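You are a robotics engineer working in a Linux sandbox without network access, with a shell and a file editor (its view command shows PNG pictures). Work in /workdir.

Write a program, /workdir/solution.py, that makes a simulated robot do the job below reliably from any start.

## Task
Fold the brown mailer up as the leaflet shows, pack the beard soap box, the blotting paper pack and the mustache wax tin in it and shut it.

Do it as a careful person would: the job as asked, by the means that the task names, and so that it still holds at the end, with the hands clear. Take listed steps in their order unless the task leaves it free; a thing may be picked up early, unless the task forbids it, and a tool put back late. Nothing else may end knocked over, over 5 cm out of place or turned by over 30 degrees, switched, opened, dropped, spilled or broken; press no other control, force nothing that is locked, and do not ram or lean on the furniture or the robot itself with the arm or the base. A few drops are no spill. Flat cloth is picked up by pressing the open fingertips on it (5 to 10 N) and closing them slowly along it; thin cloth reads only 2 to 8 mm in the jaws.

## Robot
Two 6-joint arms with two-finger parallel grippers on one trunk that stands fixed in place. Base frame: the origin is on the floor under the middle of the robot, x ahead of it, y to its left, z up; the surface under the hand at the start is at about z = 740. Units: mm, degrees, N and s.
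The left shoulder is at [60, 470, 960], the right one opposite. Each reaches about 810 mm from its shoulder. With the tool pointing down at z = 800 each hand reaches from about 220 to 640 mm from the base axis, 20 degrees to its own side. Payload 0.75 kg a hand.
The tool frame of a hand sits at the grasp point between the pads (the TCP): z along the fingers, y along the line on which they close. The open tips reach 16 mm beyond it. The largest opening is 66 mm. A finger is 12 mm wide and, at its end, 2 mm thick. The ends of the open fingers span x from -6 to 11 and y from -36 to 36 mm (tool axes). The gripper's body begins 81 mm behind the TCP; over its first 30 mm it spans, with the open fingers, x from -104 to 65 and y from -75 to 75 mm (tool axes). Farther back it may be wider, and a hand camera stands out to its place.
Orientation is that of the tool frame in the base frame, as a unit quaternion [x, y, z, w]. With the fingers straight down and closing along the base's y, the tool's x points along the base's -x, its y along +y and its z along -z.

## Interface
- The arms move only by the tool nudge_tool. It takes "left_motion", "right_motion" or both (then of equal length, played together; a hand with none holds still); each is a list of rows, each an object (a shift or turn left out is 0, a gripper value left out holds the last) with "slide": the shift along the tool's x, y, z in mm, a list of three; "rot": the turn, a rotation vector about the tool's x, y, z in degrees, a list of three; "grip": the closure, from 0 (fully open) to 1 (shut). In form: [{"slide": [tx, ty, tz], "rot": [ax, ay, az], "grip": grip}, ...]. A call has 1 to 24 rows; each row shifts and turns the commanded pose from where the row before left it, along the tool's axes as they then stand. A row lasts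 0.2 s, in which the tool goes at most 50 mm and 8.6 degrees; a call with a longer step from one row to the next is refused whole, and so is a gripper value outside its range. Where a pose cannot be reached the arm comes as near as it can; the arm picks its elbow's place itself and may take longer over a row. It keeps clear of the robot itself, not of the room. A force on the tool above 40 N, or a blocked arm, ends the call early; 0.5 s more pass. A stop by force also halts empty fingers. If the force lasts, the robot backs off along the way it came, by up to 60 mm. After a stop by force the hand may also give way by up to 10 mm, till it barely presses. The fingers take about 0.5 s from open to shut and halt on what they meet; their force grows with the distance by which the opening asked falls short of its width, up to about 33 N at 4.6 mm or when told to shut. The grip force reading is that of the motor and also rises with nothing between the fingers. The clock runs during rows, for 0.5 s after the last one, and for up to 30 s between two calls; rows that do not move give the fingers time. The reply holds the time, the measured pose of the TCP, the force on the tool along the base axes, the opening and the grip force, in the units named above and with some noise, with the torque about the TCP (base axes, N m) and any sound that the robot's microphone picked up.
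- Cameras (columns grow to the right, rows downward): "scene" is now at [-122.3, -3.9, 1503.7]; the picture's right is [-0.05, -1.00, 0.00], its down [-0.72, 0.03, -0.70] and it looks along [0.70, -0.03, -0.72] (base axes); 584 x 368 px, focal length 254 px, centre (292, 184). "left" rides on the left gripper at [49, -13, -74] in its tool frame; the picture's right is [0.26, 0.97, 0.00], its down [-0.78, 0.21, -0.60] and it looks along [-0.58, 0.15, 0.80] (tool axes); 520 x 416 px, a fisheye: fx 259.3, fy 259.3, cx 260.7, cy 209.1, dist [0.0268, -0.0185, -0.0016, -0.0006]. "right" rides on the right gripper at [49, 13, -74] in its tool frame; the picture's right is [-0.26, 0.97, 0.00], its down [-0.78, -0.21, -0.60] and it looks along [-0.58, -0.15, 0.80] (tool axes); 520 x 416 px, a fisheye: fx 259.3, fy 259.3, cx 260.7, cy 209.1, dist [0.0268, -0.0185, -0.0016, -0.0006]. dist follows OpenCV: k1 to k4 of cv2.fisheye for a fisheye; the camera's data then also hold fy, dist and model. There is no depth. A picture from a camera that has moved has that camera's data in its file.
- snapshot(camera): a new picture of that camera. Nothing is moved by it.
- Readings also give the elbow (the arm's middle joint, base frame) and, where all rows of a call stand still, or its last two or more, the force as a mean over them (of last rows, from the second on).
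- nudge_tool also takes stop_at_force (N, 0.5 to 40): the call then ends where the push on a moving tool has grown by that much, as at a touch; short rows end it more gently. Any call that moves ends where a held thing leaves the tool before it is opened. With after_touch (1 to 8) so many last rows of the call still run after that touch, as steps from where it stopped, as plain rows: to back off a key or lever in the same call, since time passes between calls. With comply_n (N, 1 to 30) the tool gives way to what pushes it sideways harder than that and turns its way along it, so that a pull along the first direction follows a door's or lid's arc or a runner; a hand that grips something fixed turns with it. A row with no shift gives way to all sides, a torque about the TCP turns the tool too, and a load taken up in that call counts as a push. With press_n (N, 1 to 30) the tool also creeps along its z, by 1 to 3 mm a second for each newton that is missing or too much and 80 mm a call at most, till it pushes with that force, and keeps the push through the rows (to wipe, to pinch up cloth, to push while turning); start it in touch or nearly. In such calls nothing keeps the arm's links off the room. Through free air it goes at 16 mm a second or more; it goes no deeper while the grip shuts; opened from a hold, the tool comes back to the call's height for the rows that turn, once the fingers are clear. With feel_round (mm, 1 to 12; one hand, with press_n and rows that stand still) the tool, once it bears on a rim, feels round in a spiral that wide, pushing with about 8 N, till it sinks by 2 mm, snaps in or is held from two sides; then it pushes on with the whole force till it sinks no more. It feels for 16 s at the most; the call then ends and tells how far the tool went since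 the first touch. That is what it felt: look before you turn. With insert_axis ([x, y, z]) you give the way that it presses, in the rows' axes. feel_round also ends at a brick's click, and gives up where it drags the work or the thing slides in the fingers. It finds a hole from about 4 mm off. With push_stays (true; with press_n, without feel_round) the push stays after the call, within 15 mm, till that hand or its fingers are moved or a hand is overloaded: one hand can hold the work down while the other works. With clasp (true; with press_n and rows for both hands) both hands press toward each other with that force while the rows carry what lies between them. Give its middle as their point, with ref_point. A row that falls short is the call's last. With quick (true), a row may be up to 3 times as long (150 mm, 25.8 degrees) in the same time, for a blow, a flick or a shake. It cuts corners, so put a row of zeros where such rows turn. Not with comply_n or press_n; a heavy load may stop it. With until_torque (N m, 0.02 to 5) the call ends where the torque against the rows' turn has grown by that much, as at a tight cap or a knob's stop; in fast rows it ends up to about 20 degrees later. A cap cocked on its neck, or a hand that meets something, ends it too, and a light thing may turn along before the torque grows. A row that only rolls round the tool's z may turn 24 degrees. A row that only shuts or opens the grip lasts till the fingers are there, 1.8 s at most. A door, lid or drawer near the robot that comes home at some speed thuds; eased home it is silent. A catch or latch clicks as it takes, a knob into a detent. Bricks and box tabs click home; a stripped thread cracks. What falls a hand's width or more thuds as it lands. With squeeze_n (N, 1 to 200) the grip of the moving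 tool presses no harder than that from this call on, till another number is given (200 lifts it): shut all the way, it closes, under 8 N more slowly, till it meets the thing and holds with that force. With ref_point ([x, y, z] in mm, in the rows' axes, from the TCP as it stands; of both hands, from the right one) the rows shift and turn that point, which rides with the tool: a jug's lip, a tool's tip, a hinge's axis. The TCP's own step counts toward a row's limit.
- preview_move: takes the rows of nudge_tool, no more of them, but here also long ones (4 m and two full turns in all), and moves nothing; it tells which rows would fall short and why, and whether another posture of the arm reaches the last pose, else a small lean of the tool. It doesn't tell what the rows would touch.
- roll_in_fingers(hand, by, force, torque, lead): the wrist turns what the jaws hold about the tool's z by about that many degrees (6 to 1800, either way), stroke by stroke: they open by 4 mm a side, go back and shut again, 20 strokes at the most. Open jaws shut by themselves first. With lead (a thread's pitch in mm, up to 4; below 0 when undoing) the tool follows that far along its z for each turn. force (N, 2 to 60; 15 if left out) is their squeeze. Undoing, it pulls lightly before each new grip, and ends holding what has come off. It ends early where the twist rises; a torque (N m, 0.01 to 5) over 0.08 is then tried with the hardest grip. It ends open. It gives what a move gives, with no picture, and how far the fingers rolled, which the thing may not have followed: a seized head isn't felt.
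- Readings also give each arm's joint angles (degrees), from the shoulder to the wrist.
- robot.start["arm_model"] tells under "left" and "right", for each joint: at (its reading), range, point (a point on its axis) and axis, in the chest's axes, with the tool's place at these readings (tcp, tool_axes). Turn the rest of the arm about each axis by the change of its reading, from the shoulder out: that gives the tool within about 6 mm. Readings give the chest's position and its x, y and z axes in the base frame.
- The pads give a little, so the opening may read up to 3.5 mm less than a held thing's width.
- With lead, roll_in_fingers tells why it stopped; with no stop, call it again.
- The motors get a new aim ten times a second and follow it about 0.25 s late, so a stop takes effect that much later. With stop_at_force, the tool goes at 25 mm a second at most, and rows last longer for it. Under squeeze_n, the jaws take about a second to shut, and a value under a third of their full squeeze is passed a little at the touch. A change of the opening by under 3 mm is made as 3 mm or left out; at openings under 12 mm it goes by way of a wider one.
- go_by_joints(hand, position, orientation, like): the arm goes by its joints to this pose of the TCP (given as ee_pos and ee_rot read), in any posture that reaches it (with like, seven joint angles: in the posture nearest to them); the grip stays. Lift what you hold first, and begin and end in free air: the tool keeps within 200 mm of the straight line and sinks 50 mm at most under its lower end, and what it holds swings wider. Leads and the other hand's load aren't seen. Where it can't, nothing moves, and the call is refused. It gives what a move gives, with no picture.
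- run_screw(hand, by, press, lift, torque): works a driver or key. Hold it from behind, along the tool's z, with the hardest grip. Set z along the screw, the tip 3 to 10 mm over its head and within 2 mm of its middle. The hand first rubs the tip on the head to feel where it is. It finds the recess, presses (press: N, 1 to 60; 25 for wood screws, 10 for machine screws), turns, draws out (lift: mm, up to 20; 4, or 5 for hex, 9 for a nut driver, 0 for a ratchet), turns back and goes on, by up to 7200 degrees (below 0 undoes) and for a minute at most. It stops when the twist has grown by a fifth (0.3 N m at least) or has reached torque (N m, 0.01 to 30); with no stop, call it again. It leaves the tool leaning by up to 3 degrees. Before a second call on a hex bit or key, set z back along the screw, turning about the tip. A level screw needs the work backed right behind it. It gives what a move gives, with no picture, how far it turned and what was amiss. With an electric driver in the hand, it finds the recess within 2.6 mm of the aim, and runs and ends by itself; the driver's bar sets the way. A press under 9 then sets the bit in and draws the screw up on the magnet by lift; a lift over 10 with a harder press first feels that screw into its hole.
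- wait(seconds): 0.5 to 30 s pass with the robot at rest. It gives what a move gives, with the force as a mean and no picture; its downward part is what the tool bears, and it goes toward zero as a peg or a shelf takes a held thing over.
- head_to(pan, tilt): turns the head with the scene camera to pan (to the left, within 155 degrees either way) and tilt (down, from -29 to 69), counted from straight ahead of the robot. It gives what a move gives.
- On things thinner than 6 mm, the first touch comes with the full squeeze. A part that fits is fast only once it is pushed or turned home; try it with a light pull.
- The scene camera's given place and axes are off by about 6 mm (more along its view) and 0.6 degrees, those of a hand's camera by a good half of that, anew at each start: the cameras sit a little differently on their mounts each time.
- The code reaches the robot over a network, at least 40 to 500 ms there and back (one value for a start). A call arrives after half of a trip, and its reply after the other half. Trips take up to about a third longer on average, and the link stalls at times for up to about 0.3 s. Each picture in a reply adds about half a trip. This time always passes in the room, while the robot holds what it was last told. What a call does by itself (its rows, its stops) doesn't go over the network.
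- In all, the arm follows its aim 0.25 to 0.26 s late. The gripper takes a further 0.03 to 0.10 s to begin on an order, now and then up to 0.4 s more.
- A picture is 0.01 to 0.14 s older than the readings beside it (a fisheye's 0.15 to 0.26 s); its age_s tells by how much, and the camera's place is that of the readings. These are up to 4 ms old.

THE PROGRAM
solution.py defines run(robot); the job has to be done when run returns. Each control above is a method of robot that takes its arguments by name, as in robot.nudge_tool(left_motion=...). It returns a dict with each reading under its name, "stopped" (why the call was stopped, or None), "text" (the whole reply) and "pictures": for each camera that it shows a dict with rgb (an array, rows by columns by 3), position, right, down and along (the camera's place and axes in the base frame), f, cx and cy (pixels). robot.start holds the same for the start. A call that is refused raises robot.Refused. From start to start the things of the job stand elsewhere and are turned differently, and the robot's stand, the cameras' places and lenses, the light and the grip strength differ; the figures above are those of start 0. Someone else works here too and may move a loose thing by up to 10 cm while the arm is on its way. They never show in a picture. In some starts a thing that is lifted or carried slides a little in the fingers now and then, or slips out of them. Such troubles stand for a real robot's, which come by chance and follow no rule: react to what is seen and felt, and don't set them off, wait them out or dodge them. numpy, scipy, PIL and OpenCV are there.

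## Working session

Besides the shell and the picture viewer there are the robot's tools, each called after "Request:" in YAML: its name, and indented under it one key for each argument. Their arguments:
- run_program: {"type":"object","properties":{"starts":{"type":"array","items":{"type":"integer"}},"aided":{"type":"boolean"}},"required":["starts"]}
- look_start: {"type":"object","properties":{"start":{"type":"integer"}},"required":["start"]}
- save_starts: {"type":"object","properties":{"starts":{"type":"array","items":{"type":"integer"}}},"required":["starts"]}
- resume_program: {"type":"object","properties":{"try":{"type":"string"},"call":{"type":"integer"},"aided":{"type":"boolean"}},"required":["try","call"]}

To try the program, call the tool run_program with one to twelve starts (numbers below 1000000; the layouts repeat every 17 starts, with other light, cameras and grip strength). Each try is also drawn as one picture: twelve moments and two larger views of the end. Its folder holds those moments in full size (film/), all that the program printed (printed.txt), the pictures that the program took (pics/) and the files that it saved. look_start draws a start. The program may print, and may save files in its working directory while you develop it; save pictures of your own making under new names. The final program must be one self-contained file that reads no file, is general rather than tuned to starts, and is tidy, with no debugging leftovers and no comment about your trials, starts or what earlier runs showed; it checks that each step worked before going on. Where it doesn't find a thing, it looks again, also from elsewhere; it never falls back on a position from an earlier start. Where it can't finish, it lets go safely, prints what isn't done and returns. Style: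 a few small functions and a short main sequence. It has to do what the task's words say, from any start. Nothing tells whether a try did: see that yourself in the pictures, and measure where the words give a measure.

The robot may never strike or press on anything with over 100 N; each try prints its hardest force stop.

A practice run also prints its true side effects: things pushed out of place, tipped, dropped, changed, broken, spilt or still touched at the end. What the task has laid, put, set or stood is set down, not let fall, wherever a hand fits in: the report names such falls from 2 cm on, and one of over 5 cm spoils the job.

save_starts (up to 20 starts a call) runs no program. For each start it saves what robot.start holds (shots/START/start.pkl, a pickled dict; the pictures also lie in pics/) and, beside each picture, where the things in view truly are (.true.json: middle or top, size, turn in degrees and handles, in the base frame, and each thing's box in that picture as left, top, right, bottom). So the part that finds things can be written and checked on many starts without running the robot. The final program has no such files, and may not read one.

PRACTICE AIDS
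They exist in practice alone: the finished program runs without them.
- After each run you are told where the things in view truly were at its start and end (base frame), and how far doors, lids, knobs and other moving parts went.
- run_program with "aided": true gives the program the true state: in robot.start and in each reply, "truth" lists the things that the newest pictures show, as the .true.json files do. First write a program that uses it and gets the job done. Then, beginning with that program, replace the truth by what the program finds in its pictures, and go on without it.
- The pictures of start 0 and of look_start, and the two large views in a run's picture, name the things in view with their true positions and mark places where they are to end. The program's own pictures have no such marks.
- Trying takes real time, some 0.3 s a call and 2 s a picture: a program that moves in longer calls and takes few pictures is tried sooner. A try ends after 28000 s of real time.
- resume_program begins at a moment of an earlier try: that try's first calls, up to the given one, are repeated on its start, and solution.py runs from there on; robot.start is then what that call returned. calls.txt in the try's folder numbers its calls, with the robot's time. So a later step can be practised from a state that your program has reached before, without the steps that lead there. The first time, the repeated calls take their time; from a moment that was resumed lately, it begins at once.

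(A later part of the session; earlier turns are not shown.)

```bash
cd /workdir; cat src/00_head.py src/10_kin.py src/30_model.py
```

```text
"""Fold a roll-end mailer with two hands, pack three things in it and shut it."""
import re

import cv2
import numpy as np
from scipy.ndimage import map_coordinates
from scipy.spatial.transform import Rotation

TABLE = 740.0
SIDE = {"left": 1, "right": -1}
OTHER = {"left": "right", "right": "left"}
UP = np.array([0.0, 0.0, 1.0])


class Unfinished(Exception):
    """A step could not be done."""


# ---------------------------------------------------------------- geometry

def turn(axis, degrees):
    x, y, z = np.asarray(axis, float) / np.linalg.norm(axis)
    k = np.array([[0, -z, y], [z, 0, -x], [-y, x, 0]])
    a = np.radians(degrees)
    return np.eye(3) + np.sin(a) * k + (1 - np.cos(a)) * k @ k


def rx(a):
    return turn((1, 0, 0), a)


def ry(a):
    return turn((0, 1, 0), a)


def rz(a):
    return turn((0, 0, 1), a)


def pose(rot=None, pos=(0, 0, 0)):
    t = np.eye(4)
    t[:3, :3] = np.eye(3) if rot is None else rot
    t[:3, 3] = pos
    return t


def inv(t):
    return pose(t[:3, :3].T, -t[:3, :3].T @ t[:3, 3])


def apply(t, points):
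    return np.asarray(points, float) @ t[:3, :3].T + t[:3, 3]


def rotvec(rot):
    return Rotation.from_matrix(rot).as_rotvec(degrees=True)


def small_pose(x):
    """The pose of a shift x[:3] and a rotation vector x[3:]."""
    return pose(Rotation.from_rotvec(x[3:], degrees=True).as_matrix(), x[:3])


def unit(v):
    v = np.asarray(v, float)
    return v / (np.linalg.norm(v, axis=-1, keepdims=True) + 1e-12)


def wrap(degrees):
    return (degrees + 180) % 360 - 180


# ---------------------------------------------------------------- arm kinematics

UPPER_ARM = np.array([59.55, 0.0, 300.0])
FOREARM = 300.0
HAND = 199.8
RANGE = np.array([[-173, -102, 15, -173, -103, -173], [173, 69, 176, 173, 124, 173]])


def shoulder(hand):
    return np.array([60.0, 470.0 * SIDE[hand], 960.0])


def chain(hand, q):
    """A point on each joint's axis, the axes, and the tool's pose."""
    s, p0 = SIDE[hand], shoulder(hand)
    r0 = rz(-s * q[0])
    r1 = r0 @ ry(q[1])
    r2 = r1 @ ry(q[2] - 90)
    r3 = r2 @ rx(-s * q[3])
    r4 = r3 @ ry(q[4])
    r5 = r4 @ rx(-s * q[5])
    p1 = p0 + r1 @ UPPER_ARM
    p2 = p1 + r2[:, 0] * FOREARM
    axes = [-s * UP, r0[:, 1], r1[:, 1], -s * r2[:, 0], r3[:, 1], -s * r4[:, 0]]
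    tool = pose(r5 @ ry(90), p2 + r5[:, 0] * HAND)
    return np.array([p0, p0, p1, p2, p2, p2]), np.array(axes), tool


def forward(hand, q):
    return chain(hand, q)[2]


def inverse(hand, tool):
    """The joint angles for a tool pose, elbow up and wrist bent down."""
    s = SIDE[hand]
    w = tool[:3, 3] - tool[:3, 2] * HAND - shoulder(hand)
    upper, r = np.linalg.norm(UPPER_ARM), np.hypot(w[0], w[1])
    d = min(np.hypot(r, w[2]), upper + FOREARM - 0.01)
    rise = np.arctan2(w[2], r) + np.arccos((upper ** 2 + d * d - FOREARM ** 2) / (2 * upper * d))
    heading = np.degrees(np.arctan2(w[1], w[0]))
    lean = np.degrees(np.arctan2(UPPER_ARM[2], UPPER_ARM[0]) - rise)
    dip = -np.degrees(np.arctan2(w[2] - upper * np.sin(rise), r - upper * np.cos(rise)))
    m = (rz(heading) @ ry(dip)).T @ tool[:3, :3] @ ry(-90)
    roll, bend, twist = np.degrees([np.arctan2(m[1, 0], -m[2, 0]), np.arccos(np.clip(m[0, 0], -1, 1)),
                                    np.arctan2(m[0, 1], m[0, 2])])
    return wrap(np.array([-s * heading, lean, dip - lean + 90, -s * roll, bend, -s * twist]))


def torques(hand, q, point, force):
    """The joint torques (N m) of a force at a point of the hand."""
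    points, axes, tool = chain(hand, q)
    return np.cross(axes, apply(tool, point) - points) @ np.asarray(force, float) / 1000


# ---------------------------------------------------------------- the mailer's shape
# The mailer's frame lies in the middle of its floor: u (x) toward the lid, v (y) to the left.

CARD = 2.8
FLOOR_U, FLOOR_V, WALL = 56.5, 93.3, 62.9
EAR_V, WING_V, LID = 89.9, 81.9, 109.6


def both_sides(half):
    return half + [(u, -v) for u, v in reversed(half)]


def flat_panels():
    """name: (parent, a point of the hinge, its axis, the outline in the flat blank)."""
    panels = {
        "floor": (None, (0, 0), (0, 1), [(-56.5, 93.3), (56.5, 93.3), (56.5, -93.3), (-56.5, -93.3)]),
        "front": ("floor", (-FLOOR_U, 0), (0, 1),
                  both_sides([(-109.4, 0.1), (-112.3, 7.1), (-119.4, 10), (-119.4, 89.9), (-56.5, 89.9)])),
        "back": ("floor", (FLOOR_U, 0), (0, -1), both_sides([(119.4, 89.9), (56.5, 89.9)])),
        "lid": ("back", (119.4, 0), (0, -1), both_sides([(229, 81.9), (119.4, 81.9)])),
        "tuck": ("lid", (229, 0), (0, -1),
                 both_sides([(286.5, 59), (284.5, 68), (278, 75), (268, 77.3), (229, 77.3)])),
    }
    ear = [(60, 89.9), (60.3, 138.5), (63.5, 142), (102, 142), (116, 117.5), (117.3, 89.9)]
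    wing = [(121.5, 81.9), (125.3, 96), (135, 110), (150, 124), (168.5, 135.8), (204.5, 135.8), (224, 81.9)]
    for hand, s in SIDE.items():
        for name, parent, v, outline in (
                ("outer", "floor", FLOOR_V, [(-58.3, 93.3), (-58.3, 156.2), (58.3, 156.2), (58.3, 93.3)]),
                ("top", hand + " outer", 156.2, [(-54.3, 156.2), (-54.3, 163.1), (54.3, 163.1), (54.3, 156.2)]),
                ("inner", hand + " top", 163.1, [(-54.2, 163.1), (-51.2, 225.3), (51.2, 225.3), (54.2, 163.1)]),
                ("front ear", "front", EAR_V, [(-a, b) for a, b in ear]),
                ("back ear", "back", EAR_V, ear),
                ("wing", "lid", WING_V, wing)):
            panels[f"{hand} {name}"] = (parent, (0, s * v), (s, 0), [(a, s * b) for a, b in outline])
    return panels


PANELS = flat_panels()
NAMES = list(PANELS)
HINGES = NAMES[1:]
SLOTS = [[(a * u, s * v) for u, v in ((18, 84.2), (42.3, 84.2), (42.3, 89), (18, 89))]
         for a in (1, -1) for s in (1, -1)]


def fold(angles):
    """The pose of each panel (flat coordinates to the mailer's frame) at these hinge angles."""
    poses = {"floor": np.eye(4)}
    for name in HINGES:
        parent, point, axis, _ = PANELS[name]
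        rot, point = turn((*axis, 0), angles.get(name, 0)), np.array([*point, 0.0])
        poses[name] = poses[parent] @ pose(rot, point - rot @ point)
    return poses


def panel_map():
    """The flat blank as a picture of panel numbers, a pixel to half a millimetre."""
    image = np.full((1000, 1200), 255, np.uint8)
    for k, outline in [(k, PANELS[n][3]) for k, n in enumerate(NAMES)] + [(255, s) for s in SLOTS]:
        cv2.fillPoly(image, [np.round((np.array(outline) + (300, 250)) * 16).astype(np.int32)], k, shift=3)
    return image


PANEL_MAP = panel_map()


def panel_at(points):
    cols, rows = np.round((points[..., :2] + (300, 250)) * 2).astype(int).T
    return PANEL_MAP[np.clip(rows, 0, 999), np.clip(cols, 0, 1199)].T


def cast(poses, origin, rays):
    """The number of the first panel on each ray (255: none)."""
    first, nearest = np.full(len(rays), 255), np.full(len(rays), np.inf)
    for k, name in enumerate(NAMES):
        back = inv(poses[name])
        o, d = apply(back, origin), rays @ back[:3, :3].T
        t = np.clip((np.sign(o[2]) * CARD / 2 - o[2]) / (d[:, 2] + 1e-12), -1, 2000)
        hit = (t > 0) & (t < nearest) & (panel_at(o + d * t[:, None]) == k)
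        first[hit], nearest[hit] = k, t[hit]
    return first


def edge_samples(step=4.0):
    """Points on the cut edges and creases: panel, place, outward direction, and which are creases."""
    rows = []
    for k, outline in [(k, PANELS[n][3]) for k, n in enumerate(NAMES)] + [(0, s) for s in SLOTS]:
        outline = np.array(outline, float)
        for a, b in zip(outline, np.roll(outline, -1, 0)):
            length = np.linalg.norm(b - a)
            normal = unit([b[1] - a[1], a[0] - b[0]])
            if panel_at((a + b) / 2 + normal * 1.2) == k:
                normal = -normal
            count = int((length - 2) / step)
            for t in (np.arange(count) + 1) / (count + 1):
                point = a + (b - a) * t
                beyond = panel_at(point + normal)
                if beyond == 255 or beyond < k:
                    rows.append((k, *point, *normal, beyond != 255))
    rows = np.array(rows)
    flat = np.zeros((len(rows), 1))
    return rows[:, 0].astype(int), np.hstack([rows[:, 1:3], flat]), np.hstack([rows[:, 3:5], flat]), rows[:, 5] > 0


EDGE_PANEL, EDGE_POINT, EDGE_OUT, EDGE_CREASE = edge_samples()
```

```bash
cd /workdir; cat src/40_vision.py src/50_belief.py
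```

```text
# ---------------------------------------------------------------- pictures

class Picture:
    """A camera picture with its lens model."""

    def __init__(self, data):
        axes = np.array([data["right"], data["down"], data["along"]]).T
        self.pose = pose(Rotation.from_matrix(axes).as_matrix(), data["position"])
        self.focal = np.array([data["f"], data.get("fy", data["f"])])
        self.centre = np.array([data["cx"], data["cy"]])
        self.dist = data.get("dist") if data.get("model") == "fisheye" else None
        self.rgb = cv2.GaussianBlur(data["rgb"].astype(np.float32), (0, 0), 0.6)
        soft = cv2.GaussianBlur(self.rgb, (0, 0), 0.8) + 4
        self.warmth = np.log(soft[..., 0] / soft[..., 2])
        self.light = soft.max(2)
        self.white = np.percentile(self.light, 90)
        self.dark = self.light < 0.36 * self.white

    def bent(self, angle):
        return angle * np.polyval([*self.dist[::-1], 1], angle * angle)

    def project(self, points):
        """Pixels of points given in the camera's frame."""
        if self.dist is None:
            scale = 1 / np.maximum(points[..., 2], 1e-3)
        else:
            r = np.hypot(points[..., 0], points[..., 1]) + 1e-9
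            scale = self.bent(np.minimum(np.arctan2(r, points[..., 2]), 1.5)) / r
        return self.centre + self.focal * points[..., :2] * scale[..., None]

    def rays(self, pixels):
        xy = (np.asarray(pixels, float) - self.centre) / self.focal
        if self.dist is None:
            return unit(np.concatenate([xy, np.ones_like(xy[..., :1])], -1))
        r = np.linalg.norm(xy, axis=-1, keepdims=True) + 1e-9
        angle = np.minimum(r, 1.4)
        for _ in range(5):
            angle = np.minimum(angle + r - self.bent(angle), 1.5)
        return np.concatenate([xy / r * np.sin(angle), np.cos(angle)], -1)

    def inside(self, pixels, margin=4):
        size = np.array(self.dark.shape[::-1])
        return np.all((pixels > margin) & (pixels < size - 1 - margin), -1)


def sample(image, pixels):
    return map_coordinates(image, [pixels[..., 1], pixels[..., 0]], order=1, mode="nearest", output=np.float32)


def profiles(image, pixels, normals, offsets, spread=1.0):
    """The image along each normal, averaged over three parallel lines."""
    line = pixels[:, None] + normals[:, None] * offsets[None, :, None]
    along = (normals[:, ::-1] * (1, -1))[:, None] * spread
    return sum(sample(image, line + k * along) for k in (-1, 0, 1)) / 3


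def best_peak(score, offsets, reach):
    """The offset and height of each row's best local maximum, nearer ones preferred."""
    peak = np.zeros_like(score, bool)
    peak[:, 1:-1] = (score[:, 1:-1] >= score[:, :-2]) & (score[:, 1:-1] > score[:, 2:])
    peak &= np.abs(offsets) <= reach
    k = np.argmax(np.where(peak, score * (1 - 0.5 * (offsets / reach) ** 2), -1), 1).clip(1, len(offsets) - 2)
    rows = np.arange(len(score))
    a, b, c = score[rows, k - 1], score[rows, k], score[rows, k + 1]
    shift = np.clip(0.5 * (c - a) / np.maximum(2 * b - a - c, 1e-9), -0.5, 0.5)
    return offsets[k] + shift * (offsets[1] - offsets[0]), np.where(peak[rows, k], b, 0)


def visible_edges(picture, camera, angles):
    """The edge samples that the camera (its pose in the mailer's frame) should see."""
    poses = fold(angles)
    to_camera = np.array([inv(camera) @ poses[n] for n in NAMES])[EDGE_PANEL]
    rot, shift = to_camera[:, :3, :3], to_camera[:, :3, 3]

    def pixels(points):
        return picture.project(np.einsum("nij,nj->ni", rot, points) + shift)

    eye = -np.einsum("nji,nj->ni", rot, shift) - EDGE_POINT
    face = np.sign(eye[:, 2:]) * UP * CARD / 2
    cut_seen = (np.sum(eye * EDGE_OUT, 1) > 0) & ~EDGE_CREASE
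    points = EDGE_POINT + np.where(cut_seen[:, None], -face, face)
    at = pixels(points)
    tangent = unit(pixels(points + np.cross(UP, EDGE_OUT)) - at)
    normals = tangent[:, ::-1] * (1, -1)
    inner = pixels(EDGE_POINT + face - 2 * EDGE_OUT)
    normals *= np.sign(np.sum(normals * (at - inner), 1))[:, None]
    own, beyond, farther = (cast(poses, camera[:3, 3], picture.rays(p) @ camera[:3, :3].T)
                            for p in (inner, at + 1.5 * normals, at + 4 * normals))
    slant = np.abs(unit(eye)[:, 2])
    seen = picture.inside(at) & (own == EDGE_PANEL) & (slant > 0.12)
    flat = np.array([abs(angles.get(n, 0)) < 12 and "top" not in n and "inner" not in n for n in NAMES])
    crease = seen & EDGE_CREASE & flat[EDGE_PANEL] & (eye[:, 2] > 0) & (slant > 0.3)
    rim = seen & ~EDGE_CREASE & (beyond == 255) & ((farther == 255) | (EDGE_PANEL == 0))
    keep = crease | rim
    width = np.linalg.norm(pixels(points + 4 * EDGE_OUT) - at, axis=1)
    return dict(panel=EDGE_PANEL[keep], point=points[keep], at=at[keep], normal=normals[keep],
                crease=crease[keep], width=width[keep])


def match_edges(picture, edges, reach):
    """Where the picture shows each edge sample: its offset along the normal, and a weight."""
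    at, normals, crease = edges["at"], edges["normal"], edges["crease"]
    offsets = np.arange(-reach - 1, reach + 1.1, 0.5)

    def line(image, shift, spread=1.0):
        return profiles(image, at + normals * np.reshape(shift, (-1, 1)), normals, offsets, spread)

    blue, green = picture.rgb[..., 2], picture.rgb[..., 1]
    inner, outer = line(picture.warmth, -3.5), line(picture.warmth, 2.0)
    clear = (line(picture.light, -4) > 0.3 * picture.white) & (line(picture.light, 2.5) > 0.36 * picture.white)
    step = (line(blue, 0.75) - line(blue, -0.75)) / picture.white * (inner - outer > 0.12) * clear
    width = np.clip(edges["width"], 2, 12)
    left, middle, right = line(green, -width, 3), (line(green, -width / 4, 3) + line(green, width / 4, 3)) / 2, line(green, width, 3)
    ridge = ((np.minimum(left, right) + (left + right) / 2) / 2 - middle) / (middle + 1)
    ridge *= (middle > 0.33 * picture.white) & (np.abs(left - right) < 0.15 * middle) & (ridge < 0.25)
    found, height = best_peak(np.where(crease[:, None], ridge, step), offsets, reach)
    weight = np.where(crease, (height > 0.03) * np.minimum(1.0, 3 / width), height > 0.04)
    return found, weight


def fit_mailer(picture, predict, mean, cov, reaches=(20, 12, 7, 4, 3)):
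    """Fit the unknowns x of predict(x) -> (camera pose, hinge angles) to the mailer's edges.

    Returns x, its covariance, the edge samples and which of them agree."""
    x, prior = np.array(mean, float), np.linalg.inv(cov)
    for reach in reaches:
        edges = visible_edges(picture, *predict(x))
        found, weight = match_edges(picture, edges, reach)

        def offsets(x):
            camera, angles = predict(x)
            poses = fold(angles)
            t = np.array([inv(camera) @ poses[n] for n in NAMES])[edges["panel"]]
            at = picture.project(np.einsum("nij,nj->ni", t[:, :3, :3], edges["point"]) + t[:, :3, 3])
            return np.sum((at - edges["at"]) * edges["normal"], 1)

        start, dx = offsets(x), np.zeros(len(x))
        slope = np.array([(offsets(x + d) - start) / 0.01 for d in np.eye(len(x)) * 0.01]).T
        for scale in np.geomspace(reach, max(reach / 5, 0.8), 6):
            miss = found - slope @ dx
            w = (weight / (1 + (miss / scale) ** 2)) ** 2 / max(2.0, scale) ** 2
            information = slope.T @ (slope * w[:, None]) + prior
            dx = np.linalg.solve(information, slope.T @ (w * found) - prior @ (x - mean))
        x = x + dx
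    edges["miss"] = found - slope @ dx
    edges["agree"] = (weight > 0) & (np.abs(edges["miss"]) < 1.5)
    edges["hidden"] = sample(picture.dark.astype(np.float32), edges["at"] + 2 * edges["normal"]) > 0
    return x, np.linalg.inv(information), edges


# ---------------------------------------------------------------- calibration and tracking

# Corners of a finger's outline: tool x, distance outward from its gripping face, tool z.
FINGER_CORNERS = np.array([[-10.92, 2.57, -10.4], [-1.52, 0.01, 16.12], [7.59, 0.14, 16.39],
                           [8.1, 1.84, 16.78], [13.12, 12.31, -7.87]])
MOUNT_SPREAD = np.array([2.5, 2.5, 3.5, 0.3, 0.3, 0.3])


def camera_mount(hand):
    s = SIDE[hand]
    axes = np.array([[0.256 * s, 0.9667, 0], [-0.7756, 0.2055 * s, -0.5969], [-0.577, 0.1528 * s, 0.8023]]).T
    return pose(Rotation.from_matrix(axes).as_matrix(), [48.55, -13.0 * s, -73.8])


def fit_fingers(picture, hand, gap):
    """How a hand's camera really sits on its mount, from the outline of the open fingers."""
    points, tangents = [], []
    for sign in (1, -1):
        corners = (FINGER_CORNERS + (0, gap / 2, 0)) * (1, sign, 1)
        for a, b in corners[[(0, 1), (1, 2), (3, 4)]]:
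            points += list(np.linspace(0.85 * a + 0.15 * b, 0.15 * a + 0.85 * b, 8))
            tangents += [unit(b - a) * sign] * 8

    def pixels(x, shift=0):
        return picture.project(apply(inv(camera_mount(hand) @ small_pose(x)), np.array(points) + shift))

    x, prior, red = np.zeros(6), np.diag(MOUNT_SPREAD ** -2), picture.rgb[..., 0]
    for reach in (26, 16, 10, 5, 3, 2):
        at, offsets = pixels(x), np.arange(-reach - 1, reach + 1.1, 0.5)
        normals = unit(pixels(x, tangents) - at)[:, ::-1] * (1, -1)
        step = profiles(red, at + 0.75 * normals, normals, offsets) - profiles(red, at - 0.75 * normals, normals, offsets)
        step *= profiles(picture.light, at - 3 * normals, normals, offsets) < 0.4 * picture.white
        found, height = best_peak(step / picture.white, offsets, reach)
        slope = np.array([np.sum((pixels(x + d) - at) * normals, 1) / 0.01 for d in np.eye(6) * 0.01]).T
        dx = np.zeros(6)
        for scale in np.geomspace(reach, max(reach / 4, 0.6), 5):
            w = (height > 0.06) / (1 + ((found - slope @ dx) / scale) ** 2) / max(1.0, scale) ** 2
            information = slope.T @ (slope * w[:, None]) + prior
            dx = np.linalg.solve(information, slope.T @ (w * found) - prior @ x)
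        x = x + dx
    return x, np.linalg.inv(information), np.mean((height > 0.06) & (np.abs(found) < 1))


class Belief:
    """A Kalman estimate of the arms' and cameras' errors and of the mailer's pose and hinge angles."""

    JOINTS = {"left": slice(0, 6), "right": slice(6, 12)}
    BASE = {"left": slice(12, 18), "right": slice(18, 24)}
    CAMERA = {"left": slice(24, 30), "right": slice(30, 36), "scene": slice(36, 42)}
    JITTER, BOX = slice(42, 48), slice(48, 54)
    HINGE = {name: 54 + k for k, name in enumerate(HINGES)}

    def __init__(self):
        self.x = np.zeros(54 + len(HINGES))
        self.cov = np.diag(np.concatenate([
            [1.0, 0.5, 0.6, 2.5, 1.2, 2.5] * 2, [3, 3, 1.5, 0.3, 0.3, 0.05] * 2, MOUNT_SPREAD, MOUNT_SPREAD,
            [5, 5, 8, 0.6, 0.6, 0.6], [1] * 6, [20, 20, 0.05, 0.02, 0.02, 4], [0.05] * len(HINGES)]) ** 2)

    def reset(self, part, mean, spread):
        """Forget what was known of a part of the state."""
        index = np.atleast_1d(np.arange(len(self.x))[part])
        self.cov[index, :] = self.cov[:, index] = 0
        self.cov[np.ix_(index, index)] = spread if np.ndim(spread) == 2 else np.diag(np.ones(len(index)) * np.square(spread))
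        self.x[part] = mean

    def loosen(self, shift, degrees):
        """The mailer may have slid and turned by about so much."""
        self.cov[self.BOX, self.BOX] += np.diag(np.square([shift, shift, 0, 0, 0, degrees]))

    def expect(self, angles, spread):
        for name, angle in angles.items():
            self.reset(self.HINGE[name], angle, spread)

    def angles(self, x=None):
        x = self.x if x is None else x
        return {name: x[k] for name, k in self.HINGE.items()}

    def box(self, x=None):
        b = (self.x if x is None else x)[self.BOX]
        return pose(rz(b[5]) @ rx(b[3]) @ ry(b[4]), b[:3] + (TABLE + CARD / 2) * UP)

    def base(self, hand, x):
        return pose(None, shoulder(hand)) @ small_pose(x[self.BASE[hand]]) @ pose(None, -shoulder(hand))

    def tool(self, hand, q, x=None):
        """Where the tool truly is at these joint readings."""
        x = self.x if x is None else x
        return self.base(hand, x) @ forward(hand, q + x[self.JOINTS[hand]])

    def joints(self, hand, tool):
        """The joint readings at which the tool truly is there."""
        return inverse(hand, inv(self.base(hand, self.x)) @ tool) - self.x[self.JOINTS[hand]]

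    def camera_model(self, name, picture):
        """The camera's true pose as a function of the state."""
        if name == "scene":
            return lambda x: picture.pose @ small_pose(x[self.CAMERA[name]])
        mount = camera_mount(name)
        q = inverse(name, picture.pose @ inv(mount))
        return lambda x: self.tool(name, q, x) @ small_pose(x[self.JITTER]) @ mount @ small_pose(x[self.CAMERA[name]])

    def camera(self, name, picture):
        return self.camera_model(name, picture)(self.x)

    def update(self, name, picture, reaches):
        """Take in a picture of the mailer. Returns the share of the expected edges that it shows."""
        self.reset(self.JITTER, 0, [0.5, 0.5, 0.4, 0.12, 0.12, 0.12])
        camera = self.camera_model(name, picture)
        x, cov, edges = fit_mailer(picture, lambda x: (inv(self.box(x)) @ camera(x), self.angles(x)),
                                   self.x, self.cov, reaches)
        share = edges["agree"].sum() / ((~edges["hidden"]).sum() + 10)
        self.edges = edges
        if share > 0.45:
            self.x, self.cov = x, (cov + cov.T) / 2
        return share


def table_view(picture, camera, xs, ys, z=TABLE):
    """The pixels at which a grid of places at height z is seen."""
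    grid = np.stack(np.meshgrid(xs, ys, [z], indexing="ij"), -1)[:, :, 0]
    return picture.project(apply(inv(camera), grid))


def find_blank(picture, camera):
    """The flat blank's x, y and heading, by matching its outline with the brown patch on the table."""
    cell = 4.0
    xs, ys = np.arange(-200, 900, cell), np.arange(-700, 700, cell)
    pixels = table_view(picture, camera, xs, ys)
    warmth = sample(picture.warmth, pixels)
    usable = picture.inside(pixels) & (sample(picture.light, pixels) > 0.4 * picture.white)
    usable &= ((xs > 200) & (xs < 700))[:, None]
    brown = np.abs(warmth - np.percentile(warmth[usable], 40) - 0.45) < 0.24
    evidence = np.where(usable, np.where(brown, 1, -1), 0).astype(np.float32)
    span = np.arange(-80, 81) * cell
    grid = np.stack(np.meshgrid(span, span, [0], indexing="ij"), -1)[:, :, 0]
    best = (-np.inf,)
    for heading in range(-70, 71, 2):
        shape = (panel_at(grid @ rz(heading)) != 255).astype(np.float32)
        score = cv2.matchTemplate(evidence, shape, cv2.TM_CCORR) / shape.sum()
        i, j = np.unravel_index(score.argmax(), score.shape)
        best = max(best, (score[i, j], xs[i + 80], ys[j + 80], heading))
    return best[1:] if best[0] > 0.35 else None
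```

```bash
cd /workdir; cat src/60_rig.py src/65_hand.py src/70_setup.py
```

```text
# ---------------------------------------------------------------- moving the arms

TIP = np.array([3.0, 0.0, 16.2])
OPENING = 66.0
STIFFNESS = np.radians([70.0, 265.0, 220.0, 28.0, 70.0, 10.0])
FRICTION = np.array([0.13, 0.85, 0.48, 0.14, 0.2, 0.22])
SAG = np.array([[0, 0, 0, 0], [-0.28, 2.33, 0.34, -0.17], [0, -0.34, 1.39, 0.25],
                [0, 0, 1.52, 1.38], [0, 0, -1.45, 0.82], [0, 0, 0, 1.04]])


def sag(hand, q):
    """How far its own weight pulls each joint from its aim."""
    points, axes, tool = chain(hand, q)
    masses = [points[2], points[3], tool[:3, 3], apply(tool, (-100, 0, 0))]
    return sum(SAG[:, k] * (np.cross(axes, m - points) @ -UP) / 1000 for k, m in enumerate(masses))


class Way:
    """A waypoint: the tool's true pose, the opening, and the force with which the fingertips push."""

    def __init__(self, tool, gap=0.0, force=(0, 0, 0)):
        self.tool, self.gap, self.force = tool, gap, np.array(force, float)

    def toward(self, other, t):
        rot = self.tool[:3, :3] @ Rotation.from_rotvec(t * rotvec(self.tool[:3, :3].T @ other.tool[:3, :3]), degrees=True).as_matrix()
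        tip = (1 - t) * apply(self.tool, TIP) + t * apply(other.tool, TIP)
        return Way(pose(rot, tip - rot @ TIP), (1 - t) * self.gap + t * other.gap, (1 - t) * self.force + t * other.force)

    def shifted(self, shift, gap=None, force=(0, 0, 0)):
        return Way(pose(None, shift) @ self.tool, self.gap if gap is None else gap, force)


class Arm:
    """What one arm was last told, and how to make its soft joints go where they should."""

    def __init__(self, hand, belief, reply):
        self.hand, self.belief = hand, belief
        self.read(reply)
        self.restart(self.resting(), OPENING)

    def resting(self):
        """The command that holds the arm where it is, which is what a stop leaves it with."""
        return forward(self.hand, self.q - sag(self.hand, self.q))

    def restart(self, command, gap):
        self.command, self.way = command, Way(self.tool(), gap)
        self.aim, self.heading, self.trim = self.q.copy(), np.zeros(6), np.zeros(6)

    def read(self, reply):
        rot = Rotation.from_quat(reply[self.hand + "_ee_rot"]).as_matrix()
        self.reading = pose(rot, reply[self.hand + "_ee_pos"])
        self.q = inverse(self.hand, self.reading)
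        self.gap = reply[self.hand + "_finger_gap"]
        self.force = np.array(reply[self.hand + "_ft_force"])

    def tool(self):
        return self.belief.tool(self.hand, self.q)

    def tip(self, finger=0):
        return apply(self.tool(), TIP + (0, finger * self.gap / 2, 0))

    def plan(self, way):
        """The command for a waypoint, with the joints' sag, friction and give allowed for."""
        q = self.belief.joints(self.hand, way.tool)
        moved = np.abs(q - self.aim) > 0.04
        self.heading = np.where(moved, np.sign(q - self.aim), self.heading)
        self.aim, self.way = np.where(moved, q, self.aim), way
        push = torques(self.hand, q, TIP, way.force) / STIFFNESS
        command = forward(self.hand, np.clip(q - sag(self.hand, q) + FRICTION * self.heading + self.trim + push, *RANGE))
        return command, float(np.clip(1 - way.gap / OPENING, 0, 1))


def split(step, grip, count):
    """One step as so many rows."""
    spin, rows = rotvec(step[:3, :3]) / count, []
    for k in range(count):
        slide = Rotation.from_rotvec(-k * spin, degrees=True).apply(step[:3, 3] / count)
        rows.append({"slide": slide.tolist(), "rot": spin.tolist(), "grip": grip})
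    return rows


class Rig:
    """Both arms, the cameras and what is known of the mailer."""

    def __init__(self, robot):
        self.robot, self.belief = robot, Belief()
        self.arms = {hand: Arm(hand, self.belief, robot.start) for hand in SIDE}
        self.clicks = 0

    def take(self, reply):
        self.reply = reply
        self.clicks += reply.get("heard", "").count("click")
        for arm in self.arms.values():
            arm.read(reply)

    def move(self, paths, step=20.0):
        """Take each hand named through its waypoints, at most `step` mm in a row."""
        plan = []
        for ways in zip(*paths.values()):
            starts = [self.arms[hand].way for hand in paths]
            count = max(self.row_count(a, b, step) for a, b in zip(starts, ways))
            for t in np.arange(1, count + 1) / count:
                plan.append({hand: self.arms[hand].plan(a.toward(b, t)) for hand, a, b in zip(paths, starts, ways)})
        for _ in range(4):
            plan = self.play(plan)
            if not plan:
                return
        raise Unfinished("a move was stopped again and again")

    def play(self, plan):
        """Send commands as rows. Returns those that are left when a thing has slid off the fingers."""
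        rows, origin = {hand: [] for hand in plan[0]}, []
        for k, commands in enumerate(plan):
            steps = {hand: inv(self.arms[hand].command) @ command for hand, (command, _) in commands.items()}
            parts = 1 + int(max(max(np.linalg.norm(s[:3, 3]) / 48, np.linalg.norm(rotvec(s[:3, :3])) / 8.3) for s in steps.values()))
            origin += [k] * parts
            for hand, (command, grip) in commands.items():
                rows[hand] += split(steps[hand], grip, parts)
                self.arms[hand].command = command
        size = int(np.ceil(len(origin) / np.ceil(len(origin) / 24)))
        for k in range(0, len(origin), size):
            self.take(self.robot.nudge_tool(**{hand + "_motion": r[k:k + size] for hand, r in rows.items()}))
            stop = self.reply["stopped"] or "out of reach" * ("out of reach" in self.reply["text"])
            if "left the tool" in stop:
                for hand in rows:
                    self.arms[hand].command = self.arms[hand].resting()
                return plan[origin[k + int(re.search(r"row (\d+)", stop).group(1)) - 1]:]
            if stop:
                for hand in rows:
                    self.arms[hand].restart(self.arms[hand].resting(), self.arms[hand].way.gap)
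                raise Unfinished(f"a move was stopped: {stop}")
        return []

    @staticmethod
    def row_count(a, b, step):
        shift = np.linalg.norm(apply(a.tool, TIP) - apply(b.tool, TIP))
        spin = np.linalg.norm(rotvec(a.tool[:3, :3].T @ b.tool[:3, :3]))
        return 1 + int(max(shift / step, spin / min(7, 0.6 * step), np.linalg.norm(a.force - b.force) / 3))

    def go(self, hand, *ways, step=20.0):
        self.move({hand: list(ways)}, step)

    def settle(self, hand, tolerance=0.7):
        """Work off what is left between a free hand and its waypoint."""
        arm = self.arms[hand]
        for _ in range(3):
            if np.linalg.norm(arm.tip() - apply(arm.way.tool, TIP)) < tolerance:
                break
            miss = self.belief.joints(hand, arm.way.tool) - arm.q
            arm.trim += np.where(miss * arm.heading > 0, 0.7, 0.4) * miss
            arm.aim = arm.q.copy()
            self.go(hand, arm.way, arm.way)

    def jump(self, hand, tool):
        """A long move in free air, by the joints."""
        arm = self.arms[hand]
        q = self.belief.joints(hand, tool)
        arm.command = forward(hand, q - sag(hand, q))
        self.take(self.robot.go_by_joints(hand=hand, position=arm.command[:3, 3].tolist(),
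                                          orientation=Rotation.from_matrix(arm.command[:3, :3]).as_quat().tolist(),
                                          like=np.insert(q, 2, 0).tolist()))
        arm.restart(arm.command, arm.way.gap)

    def swing(self, hand, way):
        """A move in free air, straight in the joints."""
        start, end = (self.belief.joints(hand, w.tool) for w in (self.arms[hand].way, way))
        self.arms[hand].trim[:] = 0
        count = 1 + int(max(np.abs(end - start) * (2, 2, 2, 1, 1, 1)) / 7)
        self.go(hand, *[Way(self.belief.tool(hand, q), way.gap) for q in np.linspace(start, end, count + 1)[1:]], step=45)

    def feel(self, hand, way, force, direction=-UP, reach=12.0, step=0.7):
        """Creep on from a waypoint until something pushes back with that force."""
        arm = self.arms[hand]
        self.go(hand, way.shifted(-2 * direction), way, step=3)
        idle = min(-arm.force @ direction, 4.0)
        for depth in np.arange(step, reach, step):
            self.go(hand, way.shifted(depth * direction))
            if -arm.force @ direction - idle > force:
                return
        raise Unfinished("a fingertip met nothing where it should have")

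    def press(self, hand, force):
        """Bear down with a hand that touches, until it reads about that force."""
        arm = self.arms[hand]
        for _ in range(5):
            if arm.force[2] > force - 1.5:
                break
            self.go(hand, arm.way.shifted(0 * UP, force=arm.way.force - 0.5 * (force - arm.force[2]) * UP))

    def grip(self, hand, gap):
        """Move the fingers alone. Returns the opening that they reach."""
        arm = self.arms[hand]
        arm.way = arm.way.shifted(0 * UP, gap, arm.way.force)
        self.take(self.robot.nudge_tool(**{hand + "_motion": [{"grip": 1 - gap / OPENING}]}))
        return arm.gap

    def pause(self, seconds):
        self.take(self.robot.wait(seconds=seconds))

    def picture(self, camera):
        return Picture(self.robot.snapshot(camera=camera)["pictures"][camera])

    def look(self, camera, reaches=(12, 7, 4, 3)):
        self.seen = self.picture(camera)
        return self.belief.update(camera, self.seen, reaches)


def attitude(heading, lean=0.0, toward=0.0):
    """The tool pointing down with the camera's side toward `heading`, its wrist then leant toward an azimuth."""
    return turn(rz(toward) @ (0, 1, 0), lean) @ rz(heading + 180) @ ry(180)


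def at(rot, point, gap=0.0, finger=0, force=(0, 0, 0)):
    """The waypoint with the middle between the fingertips (or one of them: +1, -1) at a point."""
    return Way(pose(rot, np.asarray(point, float) - rot @ (TIP + (0, finger * gap / 2, 0))), gap, force)


class Hand:
    """An arm at work on the mailer. Places are given as for the left hand, in the mailer's frame."""

    def __init__(self, rig, name):
        self.rig, self.name, self.arm, self.side = rig, name, rig.arms[name], SIDE[name]
        self.mirror = np.array([1, self.side, 1])

    def way(self, point, stance, gap=0.0, finger=0, force=(0, 0, 0)):
        box, (heading, lean, toward) = self.rig.belief.box(), stance
        rot = box[:3, :3] @ attitude(heading * self.side, lean, toward * self.side)
        return at(rot, apply(box, point * self.mirror), gap, finger * self.side, self.along(force))

    def along(self, vector):
        return self.rig.belief.box()[:3, :3] @ (vector * self.mirror)

    def tip(self, finger=0):
        return apply(inv(self.rig.belief.box()), self.arm.tip(finger * self.side)) * self.mirror

    def go(self, *ways, step=12.0):
        self.rig.go(self.name, *ways, step=step)

    def swing(self, way):
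        self.rig.swing(self.name, way)

    def shift(self, vector, gap=None, step=20.0):
        self.go(self.arm.way.shifted(self.along(vector), gap), step=step)

    def leave(self, *shifts):
        for vector in shifts:
            self.shift(vector)
        self.swing(home(self.name))

    def hold(self, point, stance, force=10.0, above=(0, 0, 60), height=1.4, gap=0.0):
        """Press down on a place of the card with the fingertips."""
        point = np.array([*point, height + 5.6])
        self.swing(self.way(point + above, stance, gap))
        self.go(self.way(point + 4 * UP, stance, gap), step=20)
        self.rig.feel(self.name, self.way(point, stance, gap), 2.0)
        self.rig.press(self.name, force)

    def hold_ridge(self):
        self.hold((-25, 89), (0, 45, 90), 16, (0, 30, 50), 64.5)

    def clamp(self, force=10.0, place=36.0, lean=20.0):
        """Take the standing front wall between the fingers and bear down through it."""
        way = self.way(np.array([-FLOOR_U, place, 33]), (-90, lean, 90), 44)
        self.swing(way.shifted(self.along((-45, 10, 75))))
        self.go(way.shifted(self.along((-14, 0, 42))), way)
        self.rig.settle(self.name, 1.5)
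        self.rig.grip(self.name, 0)
        self.rig.press(self.name, force)

    def unclamp(self):
        self.shift((0, 0, 0))
        self.rig.grip(self.name, 44)
        self.leave((-12, 5, 45), (-35, 10, 35))

    def spot(self, panel, point, angles, base="floor"):
        """Where a point of a panel, given in the flat blank, lies at these hinge angles."""
        poses = fold(angles)
        return apply(inv(poses[base]) @ poses[panel], point)

    def carried(self, way, panel, before, after):
        """A waypoint moved along with a panel from one set of hinge angles to another."""
        box = self.rig.belief.box()
        return Way(box @ fold(after)[panel] @ inv(box @ fold(before)[panel]) @ way.tool, way.gap)
# ---------------------------------------------------------------- finding the mailer

def home(hand):
    return at(attitude(180), (350, 330 * SIDE[hand], 1000), OPENING)


def calibrate(rig):
    belief = rig.belief
    for hand in SIDE:
        rig.jump(hand, home(hand).tool)
        x, cov, share = fit_fingers(rig.picture(hand), hand, rig.arms[hand].gap)
        belief.reset(belief.CAMERA[hand], x, cov)
    rig.take(rig.robot.head_to(pan=0, tilt=55))
    scene = rig.picture("scene")
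    x, y, heading = find_blank(scene, scene.pose)
    belief.x[belief.BOX] = x, y, 0, 0, 0, heading
    print(belief.update("scene", scene, (7, 4, 3, 2)))
    centre = belief.box()[:3, 3]
    for hand, s in SIDE.items():
        for heading, lean, toward, shift in ((180, 20, 90, (0, 40, 130)), (90, 35, 90, (10, 120, 90)), (150, 25, 30, (60, 20, 110))):
            way = at(attitude(heading * s, lean, toward * s), centre + np.multiply(shift, (1, s, 1)), OPENING)
            rig.go(hand, way, way, step=40)
            print(hand, rig.look(hand, (28, 20, 12, 7, 4, 3)))
        rig.go(hand, home(hand), step=40)
```

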